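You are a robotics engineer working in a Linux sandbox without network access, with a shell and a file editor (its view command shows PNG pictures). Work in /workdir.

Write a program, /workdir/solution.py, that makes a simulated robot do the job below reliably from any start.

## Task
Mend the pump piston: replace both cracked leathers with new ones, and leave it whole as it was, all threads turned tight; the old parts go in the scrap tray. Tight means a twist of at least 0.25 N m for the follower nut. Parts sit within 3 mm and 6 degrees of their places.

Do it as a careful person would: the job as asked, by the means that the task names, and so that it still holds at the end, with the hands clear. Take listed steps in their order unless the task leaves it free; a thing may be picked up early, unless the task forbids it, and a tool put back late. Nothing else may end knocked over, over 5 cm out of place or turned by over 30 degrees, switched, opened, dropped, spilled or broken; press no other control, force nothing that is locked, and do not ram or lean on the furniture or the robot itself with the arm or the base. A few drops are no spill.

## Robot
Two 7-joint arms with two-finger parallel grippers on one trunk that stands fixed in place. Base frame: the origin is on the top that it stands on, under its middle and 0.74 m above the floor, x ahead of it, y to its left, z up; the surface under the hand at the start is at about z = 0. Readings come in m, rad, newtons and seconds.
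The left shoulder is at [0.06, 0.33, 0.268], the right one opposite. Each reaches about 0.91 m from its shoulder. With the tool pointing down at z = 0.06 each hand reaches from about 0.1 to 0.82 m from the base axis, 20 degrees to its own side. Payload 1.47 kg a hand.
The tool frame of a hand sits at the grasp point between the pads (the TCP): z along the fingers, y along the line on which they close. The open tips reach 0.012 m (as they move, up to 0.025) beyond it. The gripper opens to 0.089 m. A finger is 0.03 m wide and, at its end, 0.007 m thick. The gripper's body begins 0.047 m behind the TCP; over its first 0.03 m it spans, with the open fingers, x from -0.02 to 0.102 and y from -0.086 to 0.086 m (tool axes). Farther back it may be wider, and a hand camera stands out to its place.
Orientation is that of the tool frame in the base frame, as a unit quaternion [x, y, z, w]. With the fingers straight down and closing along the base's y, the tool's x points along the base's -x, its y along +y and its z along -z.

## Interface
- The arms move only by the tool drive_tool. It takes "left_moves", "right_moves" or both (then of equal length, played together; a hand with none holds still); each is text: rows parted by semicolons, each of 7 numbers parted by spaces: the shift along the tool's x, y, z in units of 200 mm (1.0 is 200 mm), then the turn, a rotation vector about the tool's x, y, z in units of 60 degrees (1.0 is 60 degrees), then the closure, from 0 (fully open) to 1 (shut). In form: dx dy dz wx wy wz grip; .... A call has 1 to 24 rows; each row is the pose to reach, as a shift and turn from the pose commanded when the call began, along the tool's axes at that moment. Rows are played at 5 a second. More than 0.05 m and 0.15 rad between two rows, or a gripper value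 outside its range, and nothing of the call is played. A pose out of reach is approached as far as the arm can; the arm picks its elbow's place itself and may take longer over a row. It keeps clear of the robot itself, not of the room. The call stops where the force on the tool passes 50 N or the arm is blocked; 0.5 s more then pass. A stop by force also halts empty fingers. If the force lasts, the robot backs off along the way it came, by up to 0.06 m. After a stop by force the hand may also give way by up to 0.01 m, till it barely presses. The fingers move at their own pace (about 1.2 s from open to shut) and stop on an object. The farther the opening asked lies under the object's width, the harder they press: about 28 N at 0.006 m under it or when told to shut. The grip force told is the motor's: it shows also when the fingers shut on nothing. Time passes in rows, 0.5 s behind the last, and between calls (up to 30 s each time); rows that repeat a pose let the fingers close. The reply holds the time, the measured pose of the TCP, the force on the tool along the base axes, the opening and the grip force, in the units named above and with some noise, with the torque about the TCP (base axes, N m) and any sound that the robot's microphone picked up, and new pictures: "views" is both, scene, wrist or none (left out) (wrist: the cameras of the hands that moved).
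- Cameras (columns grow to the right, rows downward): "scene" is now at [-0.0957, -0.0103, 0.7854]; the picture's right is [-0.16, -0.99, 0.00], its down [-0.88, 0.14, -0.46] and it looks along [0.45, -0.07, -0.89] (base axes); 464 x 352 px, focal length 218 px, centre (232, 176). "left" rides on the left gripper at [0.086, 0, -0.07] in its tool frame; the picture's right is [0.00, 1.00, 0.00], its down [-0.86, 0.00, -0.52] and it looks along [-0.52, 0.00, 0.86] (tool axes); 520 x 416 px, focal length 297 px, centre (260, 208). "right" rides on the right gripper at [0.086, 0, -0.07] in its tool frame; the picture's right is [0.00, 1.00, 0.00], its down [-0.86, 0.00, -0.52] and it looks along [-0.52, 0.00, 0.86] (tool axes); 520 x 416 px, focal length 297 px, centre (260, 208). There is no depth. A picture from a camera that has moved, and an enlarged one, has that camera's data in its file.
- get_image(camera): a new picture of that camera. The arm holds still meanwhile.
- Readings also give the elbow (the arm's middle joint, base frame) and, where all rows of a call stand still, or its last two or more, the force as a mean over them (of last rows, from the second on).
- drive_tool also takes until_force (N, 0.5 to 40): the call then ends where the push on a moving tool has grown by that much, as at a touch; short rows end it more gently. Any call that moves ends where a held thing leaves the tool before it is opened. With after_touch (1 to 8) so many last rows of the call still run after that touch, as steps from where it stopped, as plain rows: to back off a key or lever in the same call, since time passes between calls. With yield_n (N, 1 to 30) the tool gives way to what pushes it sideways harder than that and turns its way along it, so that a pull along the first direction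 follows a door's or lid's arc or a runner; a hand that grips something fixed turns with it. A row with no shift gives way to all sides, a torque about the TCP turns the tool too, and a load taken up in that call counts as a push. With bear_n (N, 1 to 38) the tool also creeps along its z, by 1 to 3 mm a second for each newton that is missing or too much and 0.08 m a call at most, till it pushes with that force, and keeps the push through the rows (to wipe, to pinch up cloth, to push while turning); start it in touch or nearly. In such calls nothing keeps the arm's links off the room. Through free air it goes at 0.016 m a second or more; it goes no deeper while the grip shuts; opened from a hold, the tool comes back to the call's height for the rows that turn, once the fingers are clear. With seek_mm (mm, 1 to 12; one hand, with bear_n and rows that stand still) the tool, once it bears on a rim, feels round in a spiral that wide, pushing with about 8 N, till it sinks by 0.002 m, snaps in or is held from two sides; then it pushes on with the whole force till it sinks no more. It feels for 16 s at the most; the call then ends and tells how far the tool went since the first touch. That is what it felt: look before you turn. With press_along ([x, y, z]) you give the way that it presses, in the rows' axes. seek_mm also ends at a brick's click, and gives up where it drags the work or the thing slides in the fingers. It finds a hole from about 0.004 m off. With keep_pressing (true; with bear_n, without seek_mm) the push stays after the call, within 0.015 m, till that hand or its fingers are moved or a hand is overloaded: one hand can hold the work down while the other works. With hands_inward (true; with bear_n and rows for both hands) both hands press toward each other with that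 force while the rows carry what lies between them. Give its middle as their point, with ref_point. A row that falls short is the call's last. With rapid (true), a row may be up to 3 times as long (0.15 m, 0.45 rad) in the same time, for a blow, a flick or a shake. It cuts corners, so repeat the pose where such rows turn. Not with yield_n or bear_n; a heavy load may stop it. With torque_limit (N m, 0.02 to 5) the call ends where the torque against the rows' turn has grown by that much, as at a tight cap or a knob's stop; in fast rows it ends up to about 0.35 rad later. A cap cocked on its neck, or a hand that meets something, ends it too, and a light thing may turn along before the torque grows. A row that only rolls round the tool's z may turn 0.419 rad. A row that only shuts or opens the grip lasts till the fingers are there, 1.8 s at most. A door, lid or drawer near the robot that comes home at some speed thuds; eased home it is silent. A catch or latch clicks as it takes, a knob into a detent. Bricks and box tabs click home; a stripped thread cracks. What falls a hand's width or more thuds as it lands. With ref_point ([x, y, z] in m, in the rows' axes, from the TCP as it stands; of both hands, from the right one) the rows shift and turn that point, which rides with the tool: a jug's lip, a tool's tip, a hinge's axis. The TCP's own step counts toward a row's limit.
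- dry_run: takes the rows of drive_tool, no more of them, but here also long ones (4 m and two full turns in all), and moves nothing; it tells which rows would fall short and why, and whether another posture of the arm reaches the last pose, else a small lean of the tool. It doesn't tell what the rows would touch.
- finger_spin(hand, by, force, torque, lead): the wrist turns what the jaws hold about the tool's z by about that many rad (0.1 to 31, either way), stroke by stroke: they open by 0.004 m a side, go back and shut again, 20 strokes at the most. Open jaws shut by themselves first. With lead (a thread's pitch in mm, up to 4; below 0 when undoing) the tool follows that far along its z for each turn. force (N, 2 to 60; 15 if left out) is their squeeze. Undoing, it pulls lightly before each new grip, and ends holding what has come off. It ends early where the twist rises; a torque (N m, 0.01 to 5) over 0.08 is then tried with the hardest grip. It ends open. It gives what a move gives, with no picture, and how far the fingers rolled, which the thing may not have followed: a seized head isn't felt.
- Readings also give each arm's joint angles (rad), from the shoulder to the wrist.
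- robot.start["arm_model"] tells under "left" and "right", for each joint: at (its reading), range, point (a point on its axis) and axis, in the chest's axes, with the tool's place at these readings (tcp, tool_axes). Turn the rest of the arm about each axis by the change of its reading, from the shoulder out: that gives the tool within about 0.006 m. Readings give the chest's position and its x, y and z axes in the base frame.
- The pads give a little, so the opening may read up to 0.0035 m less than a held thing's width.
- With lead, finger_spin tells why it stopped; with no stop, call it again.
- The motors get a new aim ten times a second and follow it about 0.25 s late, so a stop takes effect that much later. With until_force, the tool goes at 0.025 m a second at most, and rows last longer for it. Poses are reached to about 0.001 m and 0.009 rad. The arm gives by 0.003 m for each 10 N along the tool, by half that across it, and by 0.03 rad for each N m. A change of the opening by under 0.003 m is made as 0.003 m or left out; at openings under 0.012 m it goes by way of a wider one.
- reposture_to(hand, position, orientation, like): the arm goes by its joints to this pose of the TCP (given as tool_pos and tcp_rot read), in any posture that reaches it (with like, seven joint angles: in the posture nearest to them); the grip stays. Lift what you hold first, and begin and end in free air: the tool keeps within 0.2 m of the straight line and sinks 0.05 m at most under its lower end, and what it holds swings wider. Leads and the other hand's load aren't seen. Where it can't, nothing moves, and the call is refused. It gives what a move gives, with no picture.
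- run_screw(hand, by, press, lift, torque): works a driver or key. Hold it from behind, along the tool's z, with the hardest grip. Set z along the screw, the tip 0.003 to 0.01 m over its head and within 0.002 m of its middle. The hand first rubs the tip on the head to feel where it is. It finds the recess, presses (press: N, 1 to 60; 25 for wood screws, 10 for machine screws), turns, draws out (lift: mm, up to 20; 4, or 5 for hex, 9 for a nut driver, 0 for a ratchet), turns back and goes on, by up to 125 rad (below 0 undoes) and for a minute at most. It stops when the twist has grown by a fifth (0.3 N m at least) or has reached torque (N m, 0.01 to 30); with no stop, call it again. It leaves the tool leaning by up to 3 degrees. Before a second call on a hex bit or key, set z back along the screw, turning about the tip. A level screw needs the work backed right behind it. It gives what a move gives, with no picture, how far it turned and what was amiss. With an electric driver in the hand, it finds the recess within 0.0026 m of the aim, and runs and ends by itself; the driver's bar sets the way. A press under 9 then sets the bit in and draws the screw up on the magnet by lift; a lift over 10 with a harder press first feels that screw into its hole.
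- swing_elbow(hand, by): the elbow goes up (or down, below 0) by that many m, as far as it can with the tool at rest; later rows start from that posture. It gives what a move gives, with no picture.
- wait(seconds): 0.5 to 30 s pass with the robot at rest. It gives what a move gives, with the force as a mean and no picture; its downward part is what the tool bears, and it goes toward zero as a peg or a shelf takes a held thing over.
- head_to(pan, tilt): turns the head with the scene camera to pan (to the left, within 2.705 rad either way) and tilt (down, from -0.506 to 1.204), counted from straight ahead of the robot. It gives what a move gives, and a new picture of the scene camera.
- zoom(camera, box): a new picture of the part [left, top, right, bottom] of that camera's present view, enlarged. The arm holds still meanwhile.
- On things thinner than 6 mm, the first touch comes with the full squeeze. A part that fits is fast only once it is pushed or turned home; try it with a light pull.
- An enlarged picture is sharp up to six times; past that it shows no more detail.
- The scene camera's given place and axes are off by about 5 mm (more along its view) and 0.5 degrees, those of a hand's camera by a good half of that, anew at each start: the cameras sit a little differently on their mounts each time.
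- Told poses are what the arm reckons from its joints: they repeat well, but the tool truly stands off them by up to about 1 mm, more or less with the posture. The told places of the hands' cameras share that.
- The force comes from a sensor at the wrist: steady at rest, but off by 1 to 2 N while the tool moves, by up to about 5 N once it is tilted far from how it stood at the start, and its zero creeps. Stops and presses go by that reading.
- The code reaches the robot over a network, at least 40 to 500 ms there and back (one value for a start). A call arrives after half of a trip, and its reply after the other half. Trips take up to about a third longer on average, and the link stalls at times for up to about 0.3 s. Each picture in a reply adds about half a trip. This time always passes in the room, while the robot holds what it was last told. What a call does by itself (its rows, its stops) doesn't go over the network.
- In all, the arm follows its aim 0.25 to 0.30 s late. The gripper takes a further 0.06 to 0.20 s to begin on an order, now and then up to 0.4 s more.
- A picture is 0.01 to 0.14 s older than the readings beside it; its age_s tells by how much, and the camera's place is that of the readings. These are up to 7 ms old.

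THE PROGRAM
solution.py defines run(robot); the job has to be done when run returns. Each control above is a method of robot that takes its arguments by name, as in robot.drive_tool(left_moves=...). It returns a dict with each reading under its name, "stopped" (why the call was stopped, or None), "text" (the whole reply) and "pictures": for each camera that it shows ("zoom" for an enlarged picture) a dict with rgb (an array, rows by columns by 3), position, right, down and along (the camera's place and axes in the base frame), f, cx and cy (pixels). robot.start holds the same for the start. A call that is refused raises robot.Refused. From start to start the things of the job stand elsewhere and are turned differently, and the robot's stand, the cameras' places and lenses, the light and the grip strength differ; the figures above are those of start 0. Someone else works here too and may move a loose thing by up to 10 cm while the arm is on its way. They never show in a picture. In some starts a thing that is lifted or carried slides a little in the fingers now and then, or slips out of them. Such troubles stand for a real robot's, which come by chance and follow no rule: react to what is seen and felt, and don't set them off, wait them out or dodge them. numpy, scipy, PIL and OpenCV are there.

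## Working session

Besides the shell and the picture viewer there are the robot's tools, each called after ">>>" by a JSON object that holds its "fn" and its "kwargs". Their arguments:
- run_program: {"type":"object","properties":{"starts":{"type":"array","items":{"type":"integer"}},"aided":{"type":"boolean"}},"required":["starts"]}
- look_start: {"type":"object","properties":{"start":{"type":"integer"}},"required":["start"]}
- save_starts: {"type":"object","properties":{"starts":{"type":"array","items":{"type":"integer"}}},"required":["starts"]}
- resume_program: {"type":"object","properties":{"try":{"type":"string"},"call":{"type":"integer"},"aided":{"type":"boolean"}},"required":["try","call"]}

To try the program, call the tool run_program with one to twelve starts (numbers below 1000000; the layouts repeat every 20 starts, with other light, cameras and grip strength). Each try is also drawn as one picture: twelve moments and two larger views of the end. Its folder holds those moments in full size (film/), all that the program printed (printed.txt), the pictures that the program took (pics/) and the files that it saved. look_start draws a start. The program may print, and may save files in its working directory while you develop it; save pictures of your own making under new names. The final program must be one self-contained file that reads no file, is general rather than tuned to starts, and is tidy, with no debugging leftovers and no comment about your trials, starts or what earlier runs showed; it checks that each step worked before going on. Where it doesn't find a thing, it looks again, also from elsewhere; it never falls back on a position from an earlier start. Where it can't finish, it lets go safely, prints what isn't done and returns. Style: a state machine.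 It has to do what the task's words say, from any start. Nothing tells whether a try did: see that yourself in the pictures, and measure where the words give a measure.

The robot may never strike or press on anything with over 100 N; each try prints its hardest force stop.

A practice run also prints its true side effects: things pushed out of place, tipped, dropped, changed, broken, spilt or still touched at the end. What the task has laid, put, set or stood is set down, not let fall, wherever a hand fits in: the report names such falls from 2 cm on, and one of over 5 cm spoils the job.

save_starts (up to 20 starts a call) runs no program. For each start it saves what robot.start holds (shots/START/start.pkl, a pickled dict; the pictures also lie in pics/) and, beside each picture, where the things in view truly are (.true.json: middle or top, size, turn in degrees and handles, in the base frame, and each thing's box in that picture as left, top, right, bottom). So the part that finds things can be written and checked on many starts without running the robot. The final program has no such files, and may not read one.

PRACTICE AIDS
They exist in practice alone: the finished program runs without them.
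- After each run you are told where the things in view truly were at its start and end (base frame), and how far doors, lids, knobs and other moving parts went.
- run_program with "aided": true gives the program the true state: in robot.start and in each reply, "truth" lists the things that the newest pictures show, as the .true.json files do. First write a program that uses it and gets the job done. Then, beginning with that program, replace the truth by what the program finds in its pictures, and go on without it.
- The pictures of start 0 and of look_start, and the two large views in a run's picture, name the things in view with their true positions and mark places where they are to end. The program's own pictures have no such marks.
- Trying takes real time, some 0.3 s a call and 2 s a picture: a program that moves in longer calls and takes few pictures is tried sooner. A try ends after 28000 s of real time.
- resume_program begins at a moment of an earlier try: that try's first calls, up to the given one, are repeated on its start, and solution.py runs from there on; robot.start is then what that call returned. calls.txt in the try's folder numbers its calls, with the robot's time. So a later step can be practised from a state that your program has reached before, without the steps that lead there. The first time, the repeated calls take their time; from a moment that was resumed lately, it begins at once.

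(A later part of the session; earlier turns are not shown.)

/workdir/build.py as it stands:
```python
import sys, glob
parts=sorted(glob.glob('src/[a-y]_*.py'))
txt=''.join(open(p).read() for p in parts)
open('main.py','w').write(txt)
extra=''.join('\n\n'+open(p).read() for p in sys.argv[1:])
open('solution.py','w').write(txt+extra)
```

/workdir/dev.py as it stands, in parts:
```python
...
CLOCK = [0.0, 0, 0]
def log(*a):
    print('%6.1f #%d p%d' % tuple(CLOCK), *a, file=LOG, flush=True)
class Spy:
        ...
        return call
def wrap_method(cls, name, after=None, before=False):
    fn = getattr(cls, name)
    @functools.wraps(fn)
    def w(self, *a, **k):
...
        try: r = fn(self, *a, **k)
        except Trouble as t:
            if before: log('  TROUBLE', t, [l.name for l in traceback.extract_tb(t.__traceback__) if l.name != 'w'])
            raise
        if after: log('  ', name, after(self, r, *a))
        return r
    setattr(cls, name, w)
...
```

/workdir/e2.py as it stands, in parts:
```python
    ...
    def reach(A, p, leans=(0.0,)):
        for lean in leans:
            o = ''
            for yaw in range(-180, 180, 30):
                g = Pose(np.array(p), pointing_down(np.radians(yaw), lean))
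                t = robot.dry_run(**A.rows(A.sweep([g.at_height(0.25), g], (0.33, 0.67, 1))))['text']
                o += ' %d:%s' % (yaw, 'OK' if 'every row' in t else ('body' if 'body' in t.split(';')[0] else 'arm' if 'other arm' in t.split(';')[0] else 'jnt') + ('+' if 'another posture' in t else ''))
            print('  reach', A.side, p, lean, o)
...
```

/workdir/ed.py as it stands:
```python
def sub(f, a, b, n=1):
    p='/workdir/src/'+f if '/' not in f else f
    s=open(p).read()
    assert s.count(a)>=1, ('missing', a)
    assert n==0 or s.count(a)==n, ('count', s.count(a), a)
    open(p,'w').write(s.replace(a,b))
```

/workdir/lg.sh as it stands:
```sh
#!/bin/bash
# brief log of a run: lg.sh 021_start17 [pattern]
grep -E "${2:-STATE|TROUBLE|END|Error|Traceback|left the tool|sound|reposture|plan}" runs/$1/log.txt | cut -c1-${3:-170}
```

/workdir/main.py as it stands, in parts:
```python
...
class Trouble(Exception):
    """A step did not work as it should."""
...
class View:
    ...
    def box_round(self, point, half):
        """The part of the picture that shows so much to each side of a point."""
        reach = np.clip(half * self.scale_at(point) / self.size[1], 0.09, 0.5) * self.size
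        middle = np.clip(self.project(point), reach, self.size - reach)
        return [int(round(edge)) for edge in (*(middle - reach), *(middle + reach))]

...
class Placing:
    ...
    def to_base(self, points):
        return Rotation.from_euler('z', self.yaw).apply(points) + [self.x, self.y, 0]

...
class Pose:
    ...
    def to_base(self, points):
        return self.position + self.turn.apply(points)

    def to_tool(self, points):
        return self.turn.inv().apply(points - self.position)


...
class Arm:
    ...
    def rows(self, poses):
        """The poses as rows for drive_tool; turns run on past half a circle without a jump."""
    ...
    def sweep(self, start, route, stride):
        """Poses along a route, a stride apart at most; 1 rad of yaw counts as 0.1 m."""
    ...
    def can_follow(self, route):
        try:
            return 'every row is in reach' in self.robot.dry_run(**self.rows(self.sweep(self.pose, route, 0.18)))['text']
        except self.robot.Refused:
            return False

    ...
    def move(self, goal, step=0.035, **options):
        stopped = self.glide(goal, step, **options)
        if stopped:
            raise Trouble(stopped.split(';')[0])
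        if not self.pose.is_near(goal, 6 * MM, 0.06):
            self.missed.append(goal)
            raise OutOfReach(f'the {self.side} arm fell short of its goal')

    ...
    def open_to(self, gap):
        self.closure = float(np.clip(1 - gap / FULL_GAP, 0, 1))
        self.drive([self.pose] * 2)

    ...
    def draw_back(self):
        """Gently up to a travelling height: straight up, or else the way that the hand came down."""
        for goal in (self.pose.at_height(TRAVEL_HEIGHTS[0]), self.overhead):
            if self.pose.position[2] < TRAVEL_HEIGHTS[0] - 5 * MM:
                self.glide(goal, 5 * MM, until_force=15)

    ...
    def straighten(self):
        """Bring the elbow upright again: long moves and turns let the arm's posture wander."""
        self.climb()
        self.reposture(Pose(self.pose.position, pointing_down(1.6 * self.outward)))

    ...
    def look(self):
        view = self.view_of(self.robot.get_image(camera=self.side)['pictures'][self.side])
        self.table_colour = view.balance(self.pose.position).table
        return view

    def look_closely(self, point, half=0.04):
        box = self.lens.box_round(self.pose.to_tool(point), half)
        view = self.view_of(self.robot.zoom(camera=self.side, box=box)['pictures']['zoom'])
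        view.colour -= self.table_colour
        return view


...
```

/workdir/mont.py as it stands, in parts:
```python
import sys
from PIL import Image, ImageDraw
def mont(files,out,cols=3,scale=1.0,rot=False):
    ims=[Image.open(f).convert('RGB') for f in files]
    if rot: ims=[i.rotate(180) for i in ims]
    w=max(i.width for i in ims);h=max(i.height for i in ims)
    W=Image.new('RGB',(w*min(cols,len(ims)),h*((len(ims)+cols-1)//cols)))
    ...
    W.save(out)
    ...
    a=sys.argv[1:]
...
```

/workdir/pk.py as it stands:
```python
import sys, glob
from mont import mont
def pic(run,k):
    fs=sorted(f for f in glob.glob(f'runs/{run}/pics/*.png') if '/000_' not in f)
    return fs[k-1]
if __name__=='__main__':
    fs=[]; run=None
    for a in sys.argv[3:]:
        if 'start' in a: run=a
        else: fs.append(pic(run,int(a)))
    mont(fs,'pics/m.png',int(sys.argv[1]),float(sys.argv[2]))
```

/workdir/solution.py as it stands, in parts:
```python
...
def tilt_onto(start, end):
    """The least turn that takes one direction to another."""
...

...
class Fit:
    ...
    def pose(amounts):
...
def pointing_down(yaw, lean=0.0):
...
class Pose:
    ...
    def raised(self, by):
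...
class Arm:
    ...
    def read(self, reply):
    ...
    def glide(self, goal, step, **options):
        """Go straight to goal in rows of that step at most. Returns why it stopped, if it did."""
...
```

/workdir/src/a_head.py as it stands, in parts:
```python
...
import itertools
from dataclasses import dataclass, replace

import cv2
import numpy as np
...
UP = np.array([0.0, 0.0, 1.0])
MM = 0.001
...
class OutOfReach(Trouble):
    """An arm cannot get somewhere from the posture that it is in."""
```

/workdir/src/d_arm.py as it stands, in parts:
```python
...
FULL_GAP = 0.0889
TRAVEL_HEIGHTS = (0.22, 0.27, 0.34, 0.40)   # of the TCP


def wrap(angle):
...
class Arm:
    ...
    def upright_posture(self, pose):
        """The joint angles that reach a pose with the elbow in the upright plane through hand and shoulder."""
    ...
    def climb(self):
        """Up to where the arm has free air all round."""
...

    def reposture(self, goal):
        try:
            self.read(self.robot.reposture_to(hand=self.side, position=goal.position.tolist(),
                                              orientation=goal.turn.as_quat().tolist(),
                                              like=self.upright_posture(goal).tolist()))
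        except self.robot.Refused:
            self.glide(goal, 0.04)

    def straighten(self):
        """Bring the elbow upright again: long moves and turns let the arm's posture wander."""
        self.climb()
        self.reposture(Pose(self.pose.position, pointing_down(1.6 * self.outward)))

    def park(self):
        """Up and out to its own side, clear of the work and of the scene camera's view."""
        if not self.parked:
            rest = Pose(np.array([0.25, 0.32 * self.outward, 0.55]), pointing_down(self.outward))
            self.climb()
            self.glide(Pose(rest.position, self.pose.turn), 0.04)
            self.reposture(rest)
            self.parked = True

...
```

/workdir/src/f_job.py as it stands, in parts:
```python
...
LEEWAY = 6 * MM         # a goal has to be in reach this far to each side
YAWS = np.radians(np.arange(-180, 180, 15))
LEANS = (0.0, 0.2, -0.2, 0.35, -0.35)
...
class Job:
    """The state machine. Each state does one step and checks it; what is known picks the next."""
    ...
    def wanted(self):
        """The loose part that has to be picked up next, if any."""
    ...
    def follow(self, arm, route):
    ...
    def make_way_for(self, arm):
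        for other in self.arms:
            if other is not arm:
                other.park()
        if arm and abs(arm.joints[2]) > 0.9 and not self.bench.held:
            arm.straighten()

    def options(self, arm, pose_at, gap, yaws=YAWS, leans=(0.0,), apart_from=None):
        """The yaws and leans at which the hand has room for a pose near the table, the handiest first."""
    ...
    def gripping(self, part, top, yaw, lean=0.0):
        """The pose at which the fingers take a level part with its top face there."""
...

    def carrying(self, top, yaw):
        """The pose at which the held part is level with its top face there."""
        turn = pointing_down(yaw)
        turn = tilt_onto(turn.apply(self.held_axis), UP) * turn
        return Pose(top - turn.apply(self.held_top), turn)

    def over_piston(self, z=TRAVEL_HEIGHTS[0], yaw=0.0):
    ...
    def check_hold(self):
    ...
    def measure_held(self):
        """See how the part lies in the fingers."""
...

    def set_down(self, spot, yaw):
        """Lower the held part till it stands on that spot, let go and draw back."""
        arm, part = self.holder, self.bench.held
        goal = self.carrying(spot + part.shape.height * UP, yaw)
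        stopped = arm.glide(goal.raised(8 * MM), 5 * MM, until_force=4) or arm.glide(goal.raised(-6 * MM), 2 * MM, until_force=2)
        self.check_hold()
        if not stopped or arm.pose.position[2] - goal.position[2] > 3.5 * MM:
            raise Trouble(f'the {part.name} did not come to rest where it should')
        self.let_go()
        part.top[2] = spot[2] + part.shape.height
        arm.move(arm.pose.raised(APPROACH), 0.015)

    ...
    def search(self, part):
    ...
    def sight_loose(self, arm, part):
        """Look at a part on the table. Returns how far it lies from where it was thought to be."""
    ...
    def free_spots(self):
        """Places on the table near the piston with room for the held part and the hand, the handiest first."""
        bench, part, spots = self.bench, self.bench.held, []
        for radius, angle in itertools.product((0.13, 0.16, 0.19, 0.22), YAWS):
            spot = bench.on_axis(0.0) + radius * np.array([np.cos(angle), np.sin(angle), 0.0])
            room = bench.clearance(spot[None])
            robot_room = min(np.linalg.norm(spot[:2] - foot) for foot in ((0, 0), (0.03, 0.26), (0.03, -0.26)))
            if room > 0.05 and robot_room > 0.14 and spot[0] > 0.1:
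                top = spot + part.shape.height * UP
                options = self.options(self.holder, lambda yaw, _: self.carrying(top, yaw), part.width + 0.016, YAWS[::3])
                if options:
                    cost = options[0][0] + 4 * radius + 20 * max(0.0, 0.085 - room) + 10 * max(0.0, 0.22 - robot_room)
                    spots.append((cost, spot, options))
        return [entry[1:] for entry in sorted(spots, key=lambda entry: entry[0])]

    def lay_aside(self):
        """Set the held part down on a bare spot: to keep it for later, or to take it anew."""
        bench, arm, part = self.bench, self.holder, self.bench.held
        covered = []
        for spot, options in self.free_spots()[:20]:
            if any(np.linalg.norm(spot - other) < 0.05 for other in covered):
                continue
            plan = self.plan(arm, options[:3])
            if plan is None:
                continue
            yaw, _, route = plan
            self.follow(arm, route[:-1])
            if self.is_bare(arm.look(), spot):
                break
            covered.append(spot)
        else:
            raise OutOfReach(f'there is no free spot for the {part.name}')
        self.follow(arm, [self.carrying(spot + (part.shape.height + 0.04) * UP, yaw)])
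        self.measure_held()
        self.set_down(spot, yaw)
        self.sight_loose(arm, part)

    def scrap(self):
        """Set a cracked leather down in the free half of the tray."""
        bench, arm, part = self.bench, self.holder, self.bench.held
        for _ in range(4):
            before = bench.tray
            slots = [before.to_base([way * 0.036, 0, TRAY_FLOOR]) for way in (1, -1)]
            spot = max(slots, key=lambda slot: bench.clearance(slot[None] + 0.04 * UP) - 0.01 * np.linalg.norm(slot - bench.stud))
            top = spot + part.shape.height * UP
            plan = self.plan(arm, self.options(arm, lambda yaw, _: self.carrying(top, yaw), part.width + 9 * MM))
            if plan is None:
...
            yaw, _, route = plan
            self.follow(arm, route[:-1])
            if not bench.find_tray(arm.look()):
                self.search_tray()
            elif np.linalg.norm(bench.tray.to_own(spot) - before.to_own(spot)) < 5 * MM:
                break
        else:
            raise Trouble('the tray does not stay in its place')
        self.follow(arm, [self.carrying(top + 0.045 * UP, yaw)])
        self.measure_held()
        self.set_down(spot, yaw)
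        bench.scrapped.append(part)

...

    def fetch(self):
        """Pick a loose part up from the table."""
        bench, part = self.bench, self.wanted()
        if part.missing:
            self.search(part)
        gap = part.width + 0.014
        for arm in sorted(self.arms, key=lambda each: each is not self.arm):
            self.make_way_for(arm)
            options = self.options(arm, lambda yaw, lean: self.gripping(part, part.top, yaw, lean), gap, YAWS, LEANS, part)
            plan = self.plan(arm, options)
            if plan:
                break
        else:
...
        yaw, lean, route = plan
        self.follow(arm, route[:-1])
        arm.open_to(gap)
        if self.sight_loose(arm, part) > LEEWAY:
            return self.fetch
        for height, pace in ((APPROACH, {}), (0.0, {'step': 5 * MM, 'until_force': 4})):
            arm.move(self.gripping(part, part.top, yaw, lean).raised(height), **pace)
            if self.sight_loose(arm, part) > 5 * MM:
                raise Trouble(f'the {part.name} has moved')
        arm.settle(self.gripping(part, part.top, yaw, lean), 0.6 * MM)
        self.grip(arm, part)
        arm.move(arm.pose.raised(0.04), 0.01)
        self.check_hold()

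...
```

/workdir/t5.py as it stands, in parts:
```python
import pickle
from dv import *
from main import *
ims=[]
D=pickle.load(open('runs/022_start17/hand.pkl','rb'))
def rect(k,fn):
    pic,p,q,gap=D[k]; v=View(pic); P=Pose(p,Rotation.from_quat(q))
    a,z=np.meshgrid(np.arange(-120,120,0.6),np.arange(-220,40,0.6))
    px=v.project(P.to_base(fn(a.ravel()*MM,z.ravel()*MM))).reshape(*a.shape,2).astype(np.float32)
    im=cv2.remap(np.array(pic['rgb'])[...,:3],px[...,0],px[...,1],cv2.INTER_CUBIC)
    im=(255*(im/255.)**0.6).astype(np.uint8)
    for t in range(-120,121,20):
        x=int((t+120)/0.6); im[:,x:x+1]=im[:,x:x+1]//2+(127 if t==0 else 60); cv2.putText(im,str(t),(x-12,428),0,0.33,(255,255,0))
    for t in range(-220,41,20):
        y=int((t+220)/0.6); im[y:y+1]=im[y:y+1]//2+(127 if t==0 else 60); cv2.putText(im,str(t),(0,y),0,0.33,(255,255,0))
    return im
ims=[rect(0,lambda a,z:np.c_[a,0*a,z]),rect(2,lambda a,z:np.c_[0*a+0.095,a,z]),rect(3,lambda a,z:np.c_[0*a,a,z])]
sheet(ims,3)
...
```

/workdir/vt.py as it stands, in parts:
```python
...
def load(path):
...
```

```bash
cd /workdir && python3 - <<'E'
from ed import sub
sub('f_job.py','''    def carrying(self, top, yaw):
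        """The pose at which the held part is level with its top face there."""
        turn = pointing_down(yaw)
        turn = tilt_onto(turn.apply(self.held_axis), UP) * turn
        return Pose(top - turn.apply(self.held_top), turn)
''','''    def carrying(self, top, yaw, lean=0.0):
        """The pose at which the held part has its top face there, level but for the lean."""
        turn = pointing_down(yaw)
        turn = tilt_onto(turn.apply(self.held_axis), UP) * turn * Rotation.from_euler('y', lean)
        return Pose(top - turn.apply(self.held_top), turn).raised(self.bench.held.shape.radius * abs(np.sin(lean)))
''')
sub('f_job.py','''    def set_down(self, spot, yaw):
        """Lower the held part till it stands on that spot, let go and draw back."""
        arm, part = self.holder, self.bench.held
        goal = self.carrying(spot + part.shape.height * UP, yaw)
        stopped = arm.glide(goal.raised(8 * MM), 5 * MM, until_force=4) or arm.glide(goal.raised(-6 * MM), 2 * MM, until_force=2)
        self.check_hold()
        if not stopped or arm.pose.position[2] - goal.position[2] > 3.5 * MM:
''','''    def set_down(self, spot, yaw, lean=0.0):
        """Lower the held part till it stands on that spot, let go and draw back."""
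        arm, part = self.holder, self.bench.held
        top = spot + part.shape.height * UP
        self.follow(arm, [self.carrying(top + 0.045 * UP, yaw, lean)])
        self.measure_held()
        goal = self.carrying(top, yaw, lean)
        stopped = arm.glide(goal.raised(8 * MM), 5 * MM, until_force=4) \\
            or arm.glide(goal.raised(-12 * MM), 2 * MM, until_force=2)
        self.check_hold()
        if not stopped or arm.pose.position[2] - goal.position[2] > 7 * MM:
''')
sub('f_job.py','''        self.follow(arm, [self.carrying(spot + (part.shape.height + 0.04) * UP, yaw)])
        self.measure_held()
''','')
sub('f_job.py','''        self.follow(arm, [self.carrying(top + 0.045 * UP, yaw)])
        self.measure_held()
        self.set_down(spot, yaw)
''','''        self.set_down(spot, yaw, lean)
''')
sub('f_job.py','''            plan = self.plan(arm, self.options(arm, lambda yaw, _: self.carrying(top, yaw), part.width + 9 * MM))
            if plan is None:
                raise OutOfReach('the tray is out of reach')
            yaw, _, route = plan
''','''            options = self.options(arm, partial(self.carrying, top), part.width + 9 * MM, YAWS, LEANS[:3])
            plan = self.plan(arm, options)
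            if plan is None:
                raise OutOfReach('the tray is out of reach')
            yaw, lean, route = plan
''')
sub('f_job.py','lambda yaw, _: self.carrying(top, yaw)','partial(self.carrying, top)')
sub('f_job.py','lambda yaw, lean: self.gripping(part, part.top, yaw, lean)','partial(self.gripping, part, part.top)')
sub('a_head.py','from dataclasses import dataclass, replace\n','from dataclasses import dataclass, replace\nfrom functools import partial\n')

s=open('/workdir/dev.py').read()
s=s.replace("""        if before: log(""","""        if before and DEPTH[0] == 0: save_state(self)
        if before: log(""")
s=s.replace("""def wrap_method(""","""import pickle
DEPTH = [0]
class Saver(pickle.Pickler):
    def persistent_id(s, o):
        if isinstance(o, Spy): return 'robot'
        n = getattr(o, '__name__', None) if callable(o) else None
        if n and globals().get(n) is o and getattr(o, '__module__', None) == Pose.__module__: return n
class Loader(pickle.Unpickler):
    def persistent_load(s, n): return s.robot if n == 'robot' else globals()[n]
def save_state(job):
    with open('state_%d.pkl' % CLOCK[1], 'wb') as f: Saver(f).dump((job, list(CLOCK)))
def load_state(robot, run, call):
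    with open('/workdir/runs/%s/state_%d.pkl' % (run, call), 'rb') as f:
        l = Loader(f); l.robot = Spy(robot); job, clock = l.load()
    CLOCK[0], CLOCK[1] = clock[:2]
    return job
def wrap_method(""")
open('/workdir/dev.py','w').write(s)
E
python3 build.py dev.py; cat > t7.py <<'E'
import solution as S, pickle, io
st=pickle.load(open('shots/17/start.pkl','rb'))
class R: start=st; Refused=Exception
j=S.Job(S.Spy(R))
b=io.BytesIO(); S.Saver(b).dump(j); print(len(b.getvalue()))
b.seek(0); l=S.Loader(b); l.robot=1; k=l.load(); print(k.bench.new[0].tint, k.arms[0].pose, k.bench.stack[0] is k.bench.old[0])
E
python3 t7.py; rm -f log.txt;  sed -n '/STATE fetch upper/,$p' runs/023_start57/log.txt | grep dry: | head -200 | sed -E 's/.*short: row ([0-9]+).*\(row [0-9]+: /\1 /' | sed -E 's/the arm would meet//; s/short by//' | cut -c1-32 | awk '{printf "%s | ", $0} NR%6==0 {print ""}' | head -20
```

```text
2  the other arm;  0.057 m and 0 | 4  the other arm;  0.058 m and 0 | 2  the other arm;  0.046 m and 0 | 4  the other arm;  0.078 m and 0 | 2  the other arm;  0.07 m and 0. | 4  the other arm;  0.079 m and 0 | 
2  the other arm;  0.049 m and 0 | 4  the other arm;  0.086 m and 0 | 2  the other arm;  0.08 m and 0. | 4  the other arm;  0.092 m and 0 | 2  the other arm;  0.058 m and 0 | 4  the other arm;  0.085 m and 0 | 
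2  the other arm;  0.086 m and 0 | 4  the other arm;  0.103 m and 0 | 2  the other arm;  0.066 m and 0 | 4  the other arm;  0.075 m and 0 | 2  the other arm;  0.09 m and 0. | 4  the other arm;  0.107 m and 0 | 
2  the other arm;  0.07 m and 0. | 4  the other arm;  0.061 m and 0 | 2  the other arm;  0.092 m and 0 | 4  the other arm;  0.103 m and 0 | 2  the other arm;  0.072 m and 0 | 4  the other arm;  0.049 m and 0 | 
2  the other arm;  0.095 m and 1 | 4  the other arm;  0.058 m and 0 | 3  the other arm;  0.073 m and 0 | 5  the other arm;  0.053 m and 0 | 2  the other arm;  0.022 m and 0 | 5  the other arm;  0.061 m and 0 | 
2  the other arm;  0.021 m and 0 | 5  the other arm;  0.075 m and 0 | 2  the other arm;  0.022 m and 0 | 5  the other arm;  0.085 m and 0 | 3  the other arm;  0.073 m and 1 | 5  the other arm;  0.052 m and 0 | 
3  the other arm;  0.065 m and 1 | 5  the other arm;  0.052 m and 0 | 2  the other arm;  0.021 m and 0 | 5  the other arm;  0.086 m and 0 | 3  the other arm;  0.041 m and 0 | 5  the other arm;  0.053 m and 0 | 
2  the other arm;  0.042 m and 0 | 4  the other arm;  0.041 m and 0 | 2  the other arm;  0.068 m and 0 | 4  the other arm;  0.074 m and 0 | 2  the other arm;  0.035 m and 0 | 4  the other arm;  0.051 m and 0 | 
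2  the other arm;  0.054 m and 0 | 4  the other arm;  0.088 m and 0 | 2  the other arm;  0.058 m and 0 | 4  the other arm;  0.051 m and 0 | 2  the other arm;  0.079 m and 0 | 4  the other arm;  0.093 m and 0 | 
2  the other arm;  0.041 m and 0 | 4  the other arm;  0.083 m and 0 | 2  the other arm;  0.057 m and 0 | 4  the other arm;  0.086 m and 0 | 2  the other arm;  0.067 m and 0 | 4  the other arm;  0.066 m and 0 | 
2  the other arm;  0.089 m and 0 | 3  the other arm;  0.004 m and 0 | 2  the other arm;  0.05 m and 0. | 4  the other arm;  0.089 m and 0 | 2  the other arm;  0.064 m and 0 | 4  the other arm;  0.078 m and 0 | 
2  the other arm;  0.073 m and 0 | 4  the other arm;  0.075 m and 0 | 2  the other arm;  0.095 m and 0 | 3  the other arm;  0.012 m and 0 | 2  the other arm;  0.062 m and 0 | 4  the other arm;  0.086 m and 0 | 
2  the other arm;  0.068 m and 0 | 4  the other arm;  0.063 m and 0 | 2  the other arm;  0.076 m and 0 | 4  the other arm;  0.074 m and 0 | 2  the other arm;  0.099 m and 0 | 3  the other arm;  0.02 m and 0. | 
2  the other arm;  0.07 m and 0. | 4  the other arm;  0.073 m and 0 | 2  the other arm;  0.069 m and 0 | 4  the other arm;  0.051 m and 0 | 2  the other arm;  0.078 m and 0 | 4  the other arm;  0.072 m and 0 | 
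2  the other arm;  0.103 m and 0 | 3  the other arm;  0.016 m and 0 | 2  the other arm;  0.076 m and 0 | 4  the other arm;  0.063 m and 0 | 2  the other arm;  0.068 m and 0 | 4  the other arm;  0.033 m and 0 | 
2  the other arm;  0.081 m and 0 | 4  the other arm;  0.049 m and 0 | 2  the other arm;  0.104 m and 1 | 4  the other arm;  0.069 m and 0 | 3  the other arm;  0.076 m and 0 | 5  the other arm;  0.079 m and 0 | 
3  the other arm;  0.069 m and 0 | 5  the other arm;  0.026 m and 0 | 2  the other arm;  0.009 m and 0 | 5  the other arm;  0.051 m and 0 | 2  the other arm;  0.03 m and 0. | 5  the other arm;  0.073 m and 0 | 
3  the other arm;  0.077 m and 1 | 5  the other arm;  0.08 m and 0. | 2  the other arm;  0.01 m and 0. | 5  the other arm;  0.063 m and 0 | 2  the other arm;  0.03 m and 0. | 5  the other arm;  0.086 m and 0 | 
3  the other arm;  0.078 m and 1 | 5  the other arm;  0.081 m and 0 | 2  the other arm;  0.029 m and 0 | 5  the other arm;  0.09 m and 0. | 3  the other arm;  0.045 m and 0 | 5  the other arm;  0.078 m and 0 | 
3  the other arm;  0.053 m and 0 | 5  the other arm;  0.076 m and 0 | 2  the other arm;  0.032 m and 0 | 4  the other arm;  0.022 m and 0 | 2  the other arm;  0.075 m and 0 | 4  the other arm;  0.088 m and 0 | Traceback (most recent call last):
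  File "/workdir/t7.py", line 1, in <module>
    import solution as S, pickle, io
  File "/workdir/solution.py", line 1368
    raise
IndentationError: unexpected indent
```

```bash
cd /workdir && python3 - <<'E'
from ed import sub
s=open('/workdir/dev.py').read()
s=s.replace("""            if before and DEPTH[0] == 0: save_state(self)
        if before: log('  TROUBLE'""","""            if before: log('  TROUBLE'""")
s=s.replace("if before and DEPTH[0] == 0: save_state(self)","if before: save_state(self)").replace("DEPTH = [0]\n","")
open('/workdir/dev.py','w').write(s)
sub('d_arm.py','''    def reposture(self, goal):
        try:
            self.read(self.robot.reposture_to(hand=self.side, position=goal.position.tolist(),
                                              orientation=goal.turn.as_quat().tolist(),
                                              like=self.upright_posture(goal).tolist()))
''','''    def reposture(self, goal, like):
        try:
            self.read(self.robot.reposture_to(hand=self.side, position=goal.position.tolist(),
                                              orientation=goal.turn.as_quat().tolist(), like=list(map(float, like))))
''')
sub('d_arm.py','''        self.climb()
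        self.reposture(Pose(self.pose.position, pointing_down(1.6 * self.outward)))
''','''        self.climb()
        goal = Pose(self.pose.position, pointing_down(1.6 * self.outward))
        self.reposture(goal, self.upright_posture(goal))
''')
sub('d_arm.py','self.reposture(rest)','self.reposture(rest, ELBOW_OUT)')
sub('d_arm.py','''# of the TCP
''','''# of the TCP
ELBOW_OUT = (1.15, -0.7, -0.31, 1.51, -0.27, 2.29, -1.4)    # a posture that leaves the other arm most room
''')
sub('f_job.py','if arm and abs(arm.joints[2]) > 0.9 and not self.bench.held:','if arm and (arm.parked or abs(arm.joints[2]) > 0.9) and not self.bench.held:')
E
grep -n "before" dev.py; python3 build.py dev.py; python3 t7.py; rm -f log.txt
```

```text
37:def wrap_method(cls, name, after=None, before=False):
41:        if before: save_state(self)
42:        if before: log('STATE', name, self.bench.held.name if self.bench.held else (self.wanted().name if self.wanted() else ''), *[np.round(a.joints, 1) for a in self.arms if not a.parked])
45:            if before: log('  TROUBLE', t, [l.name for l in traceback.extract_tb(t.__traceback__) if l.name != 'w'])
10388878
<function orange at 0x7fb10cef5260> Pose(position=array([0.3889, 0.0469, 0.3606]), turn=Rotation.from_matrix(array([[-1.,  0.,  0.],
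                            [ 0.,  1.,  0.],
                            [ 0.,  0., -1.]]))) True
```

```bash
cd /workdir && python3 - <<'E'
from ed import sub
s=open('/workdir/dev.py').read()
s=s.replace("def save_state(job):\n","def save_state(job):\n    for a in job.arms: a.lens.logs = a.lens.colour = None\n")
open('/workdir/dev.py','w').write(s)
s=open('src/f_job.py').read()
a=s.index('    def fetch(self):'); b=s.index('        for height, pace in')
s=s[:a]+'''    def hover_over(self, arm, part):
        """Bring the open hand over a loose part. Returns the yaw and lean to take it with, or None if out of reach."""
        gap = part.width + 0.014
        self.make_way_for(arm)
        for _ in range(4):
            plan = self.plan(arm, self.options(arm, partial(self.gripping, part, part.top), gap, YAWS, LEANS, part))
            if plan is None:
                return None
            yaw, lean, route = plan
            self.follow(arm, route[:-1])
            if self.sight_loose(arm, part) < LEEWAY:
                arm.open_to(gap)
                return yaw, lean
        raise Trouble(f'the {part.name} does not stay in its place')

    def fetch(self):
        """Pick a loose part up from the table."""
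        part = self.wanted()
        if part.missing:
            self.search(part)
        for arm in sorted(self.arms, key=lambda each: each is not self.arm):
            grasp = self.hover_over(arm, part)
            if grasp:
                break
        else:
            raise OutOfReach(f'no hand reaches the {part.name}')
        yaw, lean = grasp
'''+s[b:]
open('src/f_job.py','w').write(s)
E
python3 build.py dev.py; python3 t7.py | head -1; rm -f log.txt
```

```text
10388878
```

>>> {"fn": "run_program", "kwargs": {"starts": [56,97,41,42,43,44,45,49]}}

```text
start 56: the program ran to its end; ended at 594 s after 287 calls; force stops 0; side effects: none; picture: runs/024_start56/film.png
truly, at the start (base frame, m): new leather middle [0.104, 0.02, 0.008], turned -72.0 degrees; new leather middle [0.348, 0.127, 0.008], turned 141.0 degrees; follower nut middle [0.23, -0.06, 0.143], turned -90.0 degrees; cracked leather middle [0.23, -0.06, 0.096], turned -90.0 degrees; cracked leather middle [0.23, -0.06, 0.127], turned -90.0 degrees; scrap tray top [0.24, -0.31, 0.004], turned -93.0 degrees; scrap tray middle [0.24, -0.31, 0.014], turned -93.0 degrees; leaflet middle [0.519, -0.011, 0.133], turned -87.0 degrees
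truly, at the end (base frame, m): spacer ring middle [0.23, -0.059, 0.117], turned -90.0 degrees; new leather middle [0.23, -0.06, 0.127], turned -44.0 degrees; new leather middle [0.23, -0.06, 0.096], turned 139.0 degrees; follower nut middle [0.23, -0.06, 0.143], turned -168.0 degrees; cracked leather middle [0.24, -0.342, 0.012], turned -89.0 degrees; cracked leather middle [0.243, -0.272, 0.012], turned -88.0 degrees; scrap tray top [0.24, -0.31, 0.004], turned -93.0 degrees
The piston is mended and the nut is tight.

start 97: the program ran to its end; ended at 748 s after 323 calls; force stops 0; side effects: none; picture: runs/024_start97/film.png
truly, at the start (base frame, m): new leather middle [0.072, 0.189, 0.008], turned 151.0 degrees; new leather middle [0.27, 0.202, 0.008], turned 142.0 degrees; follower nut middle [0.18, 0.09, 0.143], turned -90.0 degrees; cracked leather middle [0.18, 0.09, 0.096], turned -90.0 degrees; cracked leather middle [0.18, 0.09, 0.127], turned -90.0 degrees; scrap tray top [0.19, -0.16, 0.004], turned -93.0 degrees; leaflet middle [0.506, -0.041, 0.133], turned -85.0 degrees
truly, at the end (base frame, m): spacer ring middle [0.18, 0.091, 0.117], turned -66.0 degrees; new leather middle [0.18, 0.091, 0.127], turned -166.0 degrees; new leather middle [0.18, 0.09, 0.096], turned 140.0 degrees; follower nut middle [0.18, 0.09, 0.143], turned 28.0 degrees; cracked leather middle [0.189, -0.194, 0.012], turned -88.0 degrees; cracked leather middle [0.192, -0.122, 0.012], turned -88.0 degrees; scrap tray top [0.19, -0.16, 0.004], turned -93.0 degrees
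fetch: the spacer is not where it was
The piston is mended and the nut is tight.

start 41: the program ran to its end; ended at 567 s after 254 calls; force stops 0; side effects: none; picture: runs/024_start41/film.png
truly, at the start (base frame, m): new leather middle [0.317, 0.162, 0.008], turned 152.0 degrees; new leather middle [0.336, -0.004, 0.008], turned 84.0 degrees; follower nut middle [0.28, -0.11, 0.143], turned -90.0 degrees; cracked leather middle [0.28, -0.11, 0.096], turned -90.0 degrees; cracked leather middle [0.28, -0.11, 0.127], turned -90.0 degrees; scrap tray top [0.29, -0.36, 0.004], turned -93.0 degrees; leaflet middle [0.532, -0.033, 0.133], turned -99.0 degrees; scrap tray middle [0.29, -0.36, 0.014], turned -93.0 degrees
truly, at the end (base frame, m): spacer ring middle [0.28, -0.11, 0.117], turned -90.0 degrees; new leather middle [0.281, -0.11, 0.127], turned 150.0 degrees; new leather middle [0.28, -0.11, 0.096], turned 97.0 degrees; follower nut middle [0.28, -0.11, 0.143], turned -138.0 degrees; cracked leather middle [0.29, -0.395, 0.012], turned -83.0 degrees; cracked leather middle [0.292, -0.323, 0.012], turned -88.0 degrees; scrap tray top [0.29, -0.36, 0.004], turned -93.0 degrees
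The piston is mended and the nut is tight.

start 42: the program ran to its end; ended at 591 s after 248 calls; force stops 0; side effects: none; picture: runs/024_start42/film.png
truly, at the start (base frame, m): spacer ring middle [0.28, -0.11, 0.117], turned -90.0 degrees; new leather middle [0.21, 0.155, 0.008], turned -79.0 degrees; new leather middle [0.334, 0.134, 0.008], turned 43.0 degrees; follower nut middle [0.28, -0.11, 0.143], turned -90.0 degrees; cracked leather middle [0.28, -0.11, 0.096], turned -90.0 degrees; cracked leather middle [0.28, -0.11, 0.127], turned -90.0 degrees; scrap tray top [0.29, -0.36, 0.004], turned -93.0 degrees; leaflet middle [0.523, 0.014, 0.133], turned -87.0 degrees; scrap tray middle [0.29, -0.36, 0.014], turned -93.0 degrees
truly, at the end (base frame, m): spacer ring middle [0.28, -0.11, 0.117], turned -90.0 degrees; new leather middle [0.28, -0.11, 0.096], turned -81.0 degrees; new leather middle [0.28, -0.11, 0.127], turned 83.0 degrees; follower nut middle [0.28, -0.11, 0.143], turned -128.0 degrees; cracked leather middle [0.289, -0.394, 0.012], turned -80.0 degrees; cracked leather middle [0.291, -0.32, 0.012], turned -88.0 degrees; scrap tray top [0.29, -0.36, 0.004], turned -93.0 degrees
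fetch: the upper new leather has moved
The piston is mended and the nut is tight.

start 43: the program ran to its end; ended at 693 s after 274 calls; force stops 0; side effects: none; picture: runs/024_start43/film.png
truly, at the start (base frame, m): spacer ring middle [0.276, -0.092, 0.117], turned -45.0 degrees; new leather middle [0.191, 0.091, 0.008], turned -48.0 degrees; new leather middle [0.277, 0.014, 0.008], turned 145.0 degrees; follower nut middle [0.276, -0.092, 0.143], turned -45.0 degrees; cracked leather middle [0.276, -0.092, 0.096], turned -45.0 degrees; cracked leather middle [0.276, -0.092, 0.127], turned -45.0 degrees; scrap tray top [0.46, -0.262, 0.004], turned -48.0 degrees; leaflet middle [0.501, 0.043, 0.133], turned -40.0 degrees; scrap tray middle [0.46, -0.262, 0.014], turned -48.0 degrees
truly, at the end (base frame, m): spacer ring middle [0.276, -0.092, 0.117], turned -46.0 degrees; new leather middle [0.276, -0.092, 0.127], turned -50.0 degrees; new leather middle [0.276, -0.092, 0.096], turned 144.0 degrees; follower nut middle [0.276, -0.092, 0.143], turned -103.0 degrees; cracked leather middle [0.483, -0.288, 0.012], turned -28.0 degrees; cracked leather middle [0.435, -0.235, 0.012], turned -28.0 degrees; scrap tray top [0.46, -0.262, 0.004], turned -48.0 degrees
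The piston is mended and the nut is tight.

start 44: the program ran to its end; ended at 673 s after 251 calls; force stops 0; side effects: none; picture: runs/024_start44/film.png
truly, at the start (base frame, m): spacer ring middle [0.28, -0.11, 0.117], turned -90.0 degrees; new leather middle [0.221, 0.025, 0.008], turned 76.0 degrees; new leather middle [0.228, 0.216, 0.008], turned -147.0 degrees; follower nut middle [0.28, -0.11, 0.143], turned -90.0 degrees; cracked leather middle [0.28, -0.11, 0.096], turned -90.0 degrees; cracked leather middle [0.28, -0.11, 0.127], turned -90.0 degrees; scrap tray top [0.29, -0.36, 0.004], turned -93.0 degrees; leaflet middle [0.548, -0.047, 0.133], turned -103.0 degrees; scrap tray middle [0.29, -0.36, 0.014], turned -93.0 degrees
truly, at the end (base frame, m): spacer ring middle [0.28, -0.109, 0.117], turned -89.0 degrees; new leather middle [0.28, -0.11, 0.096], turned 74.0 degrees; new leather middle [0.28, -0.11, 0.127], turned -149.0 degrees; follower nut middle [0.28, -0.11, 0.143], turned 37.0 degrees; cracked leather middle [0.288, -0.394, 0.012], turned -88.0 degrees; cracked leather middle [0.292, -0.323, 0.012], turned -88.0 degrees; scrap tray top [0.29, -0.36, 0.004], turned -93.0 degrees
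The piston is mended and the nut is tight.

start 45: the program ran to its end; ended at 631 s after 258 calls; force stops 0; side effects: none; picture: runs/024_start45/film.png
truly, at the start (base frame, m): new leather middle [0.196, 0.059, 0.008], turned -108.0 degrees; new leather middle [0.329, 0.059, 0.008], turned -116.0 degrees; follower nut middle [0.28, -0.11, 0.143], turned -90.0 degrees; cracked leather middle [0.28, -0.11, 0.096], turned -90.0 degrees; cracked leather middle [0.28, -0.11, 0.127], turned -90.0 degrees; scrap tray top [0.29, -0.36, 0.004], turned -93.0 degrees; leaflet middle [0.592, -0.067, 0.133], turned -92.0 degrees; scrap tray middle [0.29, -0.36, 0.014], turned -93.0 degrees
truly, at the end (base frame, m): spacer ring middle [0.28, -0.11, 0.117], turned -85.0 degrees; new leather middle [0.28, -0.11, 0.096], turned -110.0 degrees; new leather middle [0.28, -0.11, 0.127], turned -118.0 degrees; follower nut middle [0.28, -0.11, 0.143], turned -154.0 degrees; cracked leather middle [0.287, -0.393, 0.012], turned -88.0 degrees; cracked leather middle [0.291, -0.322, 0.012], turned -79.0 degrees; scrap tray top [0.29, -0.36, 0.004], turned -93.0 degrees
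The piston is mended and the nut is tight.

start 49: the program ran to its end; ended at 618 s after 274 calls; force stops 0; side effects: none; picture: runs/024_start49/film.png
truly, at the start (base frame, m): new leather middle [0.317, 0.104, 0.008], turned -11.0 degrees; new leather middle [0.218, 0.19, 0.008], turned -93.0 degrees; follower nut middle [0.23, -0.06, 0.143], turned -90.0 degrees; cracked leather middle [0.23, -0.06, 0.096], turned -90.0 degrees; cracked leather middle [0.23, -0.06, 0.127], turned -90.0 degrees; scrap tray top [0.24, -0.31, 0.004], turned -93.0 degrees; scrap tray middle [0.24, -0.31, 0.014], turned -93.0 degrees; leaflet middle [0.556, -0.083, 0.133], turned -84.0 degrees
truly, at the end (base frame, m): spacer ring middle [0.23, -0.059, 0.117], turned -90.0 degrees; new leather middle [0.23, -0.059, 0.127], turned -13.0 degrees; new leather middle [0.23, -0.059, 0.096], turned -94.0 degrees; follower nut middle [0.23, -0.06, 0.143], turned 14.0 degrees; cracked leather middle [0.238, -0.347, 0.012], turned -87.0 degrees; cracked leather middle [0.242, -0.27, 0.012], turned -88.0 degrees; scrap tray top [0.24, -0.31, 0.004], turned -93.0 degrees
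The piston is mended and the nut is tight.
```

```bash
cd /workdir && cat > an.py <<'E'
import sys,glob,re
for d in sorted(sum((glob.glob('runs/'+a+'*') for a in sys.argv[1:]),[])):
    try: L=open(d+'/log.txt').read().split('\n')
    except OSError: continue
    st=''; out=[]; ys=[]; fits=[]; last=None; spins=0
    for l in L:
        t=l[7:]
        if 'STATE' in l: st=' '.join(l.split('STATE ')[1].split('[')[0].split()); 
        m=re.search(r'fit s([\d.]+)',l)
        if m: last=float(m.group(1))
        m=re.search(r'measure_held \[ *(\S+) +(\S+) +(\S+) *\] tilt (\S+)',l)
        if m:
            x,y,z,tl=map(float,m.groups()); ys.append(y)
            exp={'nut':10.8,'spacer':3.0}.get(st.split()[-1],9.0)
            if st.split()[0] in('pull_off','unscrew'): exp=z
            if abs(x)>2 or abs(y)>0.7 or abs(z-exp)>2 or abs(tl)>2: out.append(f'{l.split()[1]} {l.split()[2]} {st}: held {x:.1f} {y:.1f} {z:.1f} t{tl}')
        if ('measure_held' in l or 'sight_on' in l or 'find_part' in l and 'True' in l) and last is not None and last<0.56 and st!='survey': out.append(f'{l.split()[1]} {l.split()[2]} {st}: weak {last} {l.split()[3]}')
        if 'measure_held' in l or 'sight_on' in l or 'find_part' in l: last=None
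        if 'finger_spin' in l: spins+=1
        if 'drive_tool' in l and not st.startswith(('scrap','lay_aside')) or 'sound' in l or 'TROUBLE' in l or 'left the tool' in l: out.append(f'{st}: '+' '.join(t.split())[:150])
    print(d[5:],'spins',spins,'y %.2f..%.2f'%(min(ys),max(ys)) if ys else '', L[-2].split('END')[-1] if 'END' in L[-2] else 'NO END')
    for o in out: print('    ',o)
E
python3 an.py 024 023_start38 023_start77 021_start34 021_start26
```

```text
021_start26 spins 5 y 0.09..0.24  real 380 s
     #159 p24 lay_aside spacer: weak 0.53 measure_held
     thread_on upper new leather: #257 p44 drive_tool stopped in row 7 (right hand): TOUCH
     thread_on upper new leather: #258 p44 drive_tool the right tool went since the first touch: [-0.0006, -0.0009, -0.0141] | stopped in row 4 (right hand): it sank and bears again, o
021_start34 spins 5 y 0.13..0.26  real 369 s
     #144 p28 fetch lower new leather: weak 0.08 find_part
     fetch lower new leather: #144 p28 TROUBLE the lower new leather has moved ['fetch']
023_start38 spins 5 y 0.07..0.21  real 274 s
023_start77 spins 5 y 0.22..0.69  real 527 s
     #455 p28 lay_aside lower new leather: held -3.1 0.7 14.8 t-11.2
024_start41 spins 5 y -0.14..0.26  real 277 s
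024_start42 spins 4 y -0.16..-0.03  real 287 s
     #181 p37 fetch upper new leather: weak 0.04 find_part
     fetch upper new leather: #181 p37 TROUBLE the upper new leather has moved ['fetch']
024_start43 spins 7 y 0.04..0.18  real 325 s
024_start44 spins 5 y 0.04..0.17  real 314 s
024_start45 spins 5 y -0.14..0.10  real 297 s
     #80 p17 scrap upper cracked leather: held -0.8 -0.1 4.4 t-0.2
     #181 p36 thread_on spacer: held -1.6 -0.1 5.3 t0.3
024_start49 spins 4 y 0.24..0.43  real 293 s
024_start56 spins 5 y 0.24..0.42  real 297 s
     #180 p30 thread_on lower new leather: held -0.6 0.3 11.1 t-0.2
     #264 p48 thread_on follower nut: held 2.2 0.3 9.1 t-0.7
024_start97 spins 4 y 0.10..0.23  real 354 s
     fetch spacer: #164 p33 TROUBLE the spacer is not where it was ['fetch', 'sight_loose']
```

```bash
cd /workdir && grep -A22 "STATE fetch spacer" runs/024_start97/log.txt | cut -c1-150 | head -30; python3 pk.py 3 0.8 024_start97 31 32 33 34 35 36
```

```text
 399.6 #155 p30 STATE fetch spacer [ 0.8 -0.1  0.5  2.2  0.1  1.  -0.3]
 399.6 #156 p30    plan right yaw -90 lean 0.0 via [[0.181, 0.088, 0.22], [0.336, -0.065, 0.22], [0.336, -0.065, 0.1]]
 404.4 #159 p31       fit s0.70 d [0.08 0.18 0.  ] col [-0.16 -0.04 -0.07]
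 404.4 #159 p31    find_part spacer True [ 0.3362 -0.0651  0.027 ]
 408.4 #162 p32       fit s0.78 d [ 0.21 -0.01  0.  ] col [-0.42 -0.03 -0.05]
 408.4 #162 p32    find_part spacer True [ 0.3364 -0.0651  0.027 ]
 412.8 #164 p33       fit s0.09 d [-5.37 -6.53  0.  ] col [-0.05  0.01 -0.01]
 412.8 #164 p33    find_part spacer False [ 0.3364 -0.0651  0.027 ]
 412.8 #164 p33   TROUBLE the spacer is not where it was ['fetch', 'sight_loose']
 412.8 #164 p33 STATE recover spacer [ 0.6  0.1  0.2  2.6 -0.1  0.4 -0.8]
 424.7 #167 p33 STATE fetch spacer [ 0.6 -0.3  0.2  2.4  0.1  1.1 -0.9]
 424.7 #167 p33 STATE search spacer [ 0.6 -0.3  0.2  2.4  0.1  1.1 -0.9]
 432.8 #171 p33    reposture right [ 1.1 -0.7 -0.3  1.5 -0.3  2.3 -1.5]
 434.1 #173 p35    find_part spacer True [ 0.2737 -0.0049  0.027 ]
 438.7 #175 p35    reposture right [ 0.1 -0.6 -0.   1.6  0.   2.2 -1.5]
 438.7 #176 p35    plan right yaw -105 lean 0.0 via [[0.25, -0.32, 0.55], [0.274, -0.005, 0.22], [0.274, -0.005, 0.1]]
 443.2 #178 p36       fit s0.72 d [-1.82 -5.08  0.  ] col [ 0.07 -0.06 -0.08]
 443.2 #178 p36    find_part spacer True [ 0.2719 -0.01    0.027 ]
 447.4 #181 p37       fit s0.78 d [-0.15  0.49  0.  ] col [-0.11 -0.05 -0.07]
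 447.4 #181 p37    find_part spacer True [ 0.2717 -0.0095  0.027 ]
 451.7 #183 p38       fit s0.66 d [-0.62 -0.07  0.  ] col [ 0.02 -0.06 -0.1 ]
 451.7 #183 p38    find_part spacer True [ 0.2711 -0.0095  0.027 ]
 456.1 #185 p38 STATE thread_on spacer [-0.4  0.   1.4  2.6 -0.1  0.6 -0.3]
 462.1 #190 p39       fit s0.70 d [ 0.17 -0.53 -0.56] col [-0.15 -0.06 -0.1 ]
 462.1 #190 p39    measure_held [-0.3284  0.1845  3.1589] tilt 0.2 base [0.1802 0.0894 0.1847] gap 0.0429 F [ 0.1 -0.7 -2.2]
 473.8 #197 p40       fit s0.65 d [-0.03 -0.02 -0.14] col [-0.36 -0.05 -0.08]
 473.8 #197 p40    measure_held [-0.3518  0.1534  3.303 ] tilt 0.4 base [0.1798 0.0895 0.1308] gap 0.0429 F [ 0.3 -1.2 -2.3]
 478.2 #200 p41       fit s0.67 d [-0.49  0.2  -1.38] col [-0.38 -0.03 -0.05]
 478.2 #200 p41    sight_on_piston True [0.1798 0.0898 0.1294]
 478.2 #200 p41 STATE fetch upper new leather [-0.1 -0.3  1.3  2.2  0.4  1.1 -0.5]
```

View /workdir/pics/m.png

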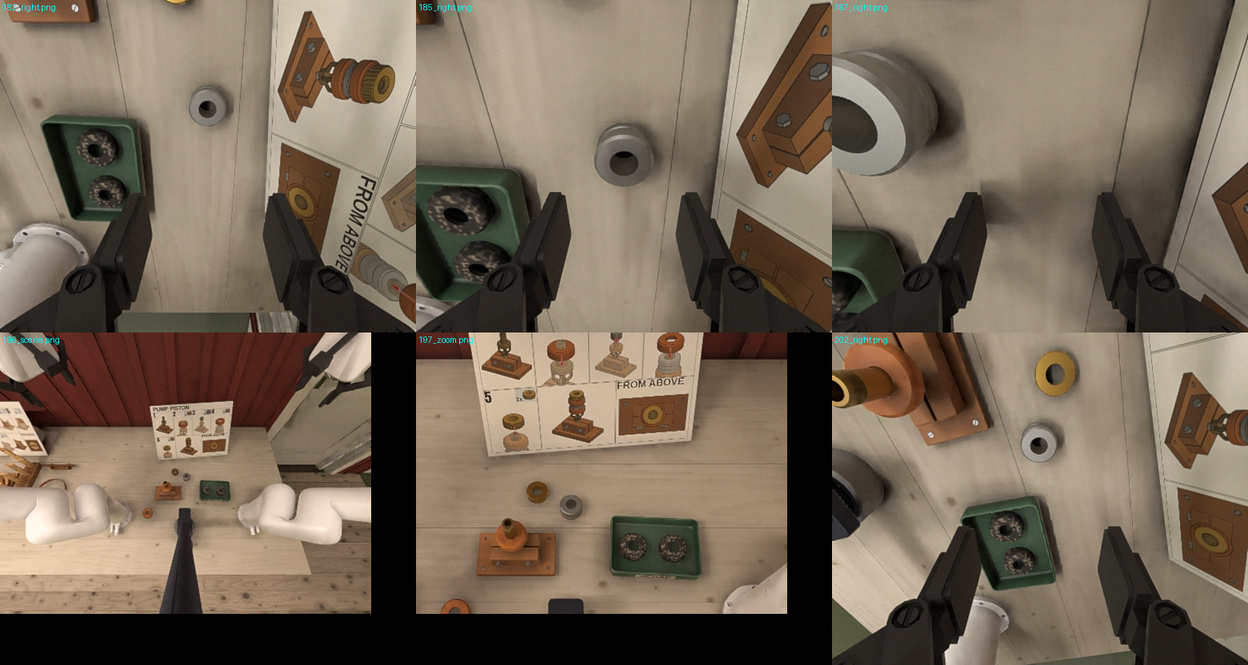

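```bash
cd /workdir && ./lg.sh 024_start41 STATE 60 | awk '{printf "%s %s %s %s %s; ", $2,$5,$6,$7,$8}'; echo; cat > e4.py <<'E'
def run(robot):
    job = load_state(robot, '024_start41', CALL)
    R, L = job.arms
    R.draw_back(); R.climb()
    L.straighten()
    M = np.array([0.30, 0.0, 0.42])
    def frame(x, z): x, z = np.array(x, float), np.array(z, float); return Rotation.from_matrix(np.array([x, np.cross(z, x), z]).T)
    print('R', R.joints, 'L', L.joints)
    a = Pose(M + [0, -0.02, 0], frame((0, 0, 1), (0, 1, 0)))
    print('Ra', R.can_follow([a]), R.upright_posture(a), np.degrees(a.yaw), a.slant)
    R.move(a); print(R.joints)
    top = R.pose.to_base(job.held_top)
    for x in ((1, 0, 0), (-1, 0, 0)):
        t = frame(x, (0, -1, 0))
        b = Pose(top - t.apply([0, 0, 0.0229 - 0.0135]) + [0, 0.016, 0], t)
        far = Pose(b.position + [0, 0.08, 0], t)
        print(x, np.degrees(b.yaw), b.slant, L.upright_posture(far), robot.dry_run(**L.rows(L.sweep(L.pose, [far, b], 0.1)))['text'][:300])
    L.open_to(0.065)
    L.move(far); print(L.joints)
    L.look(); L.look_closely(top)
    L.move(Pose(b.position + [0, 0.03, 0], t)); L.look_closely(top)
    print(L.glide(b, 0.003, until_force=4), L.pose.position - b.position, L.force, R.force)
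    L.look_closely(top); R.look_closely(top)
    robot.head_to(pan=0.0, tilt=0.7)
    import pickle
    L.move(far); pic = robot.zoom(camera='left', box=L.lens.box_round(L.pose.to_tool(top), 0.04))['pictures']['zoom']
    pickle.dump((pic, top, R.pose.turn.apply(job.held_axis)), open('under.pkl', 'wb'))
E
C=$(grep "STATE thread_on lower" runs/024_start41/log.txt | awk '{print $2}' | tr -d '#'); echo $C; sed -i "s/CALL/$C/" e4.py; python3 build.py dev.py e4.py; sed -n "$((C-1)),$((C+1))p" runs/024_start41/calls.txt; head -3 runs/024_start41/calls.txt
```

```text
#0 survey [ 1.1 -0.7; #11 calibrate [ 0.1 -0.6; #26 unscrew [ 0.2 -0.6; #49 lay_aside follower nut [; #60 pull_off [ 1.7 0.; #74 scrap upper cracked leather; #86 pull_off [ 0.9 -1.1; #102 lay_aside spacer [ 0.2; #112 pull_off [ 0.7 -0.7; #126 scrap lower cracked leather; #135 fetch lower new leather; #146 thread_on lower new leather; #161 fetch spacer [ 0.4; #172 thread_on spacer [ 0.7; #184 fetch upper new leather; #195 thread_on upper new leather; #210 fetch follower nut [; #223 thread_on follower nut [; #236 tighten [ 0.4 -0.5; #249 inspect [ 0.4 -0.5; 
146
145 337.1 s drive_tool
146 338.6 s drive_tool
147 338.6 s dry_run
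1 0.8 s drive_tool
2 2.8 s drive_tool
3 4.8 s reposture_to
```

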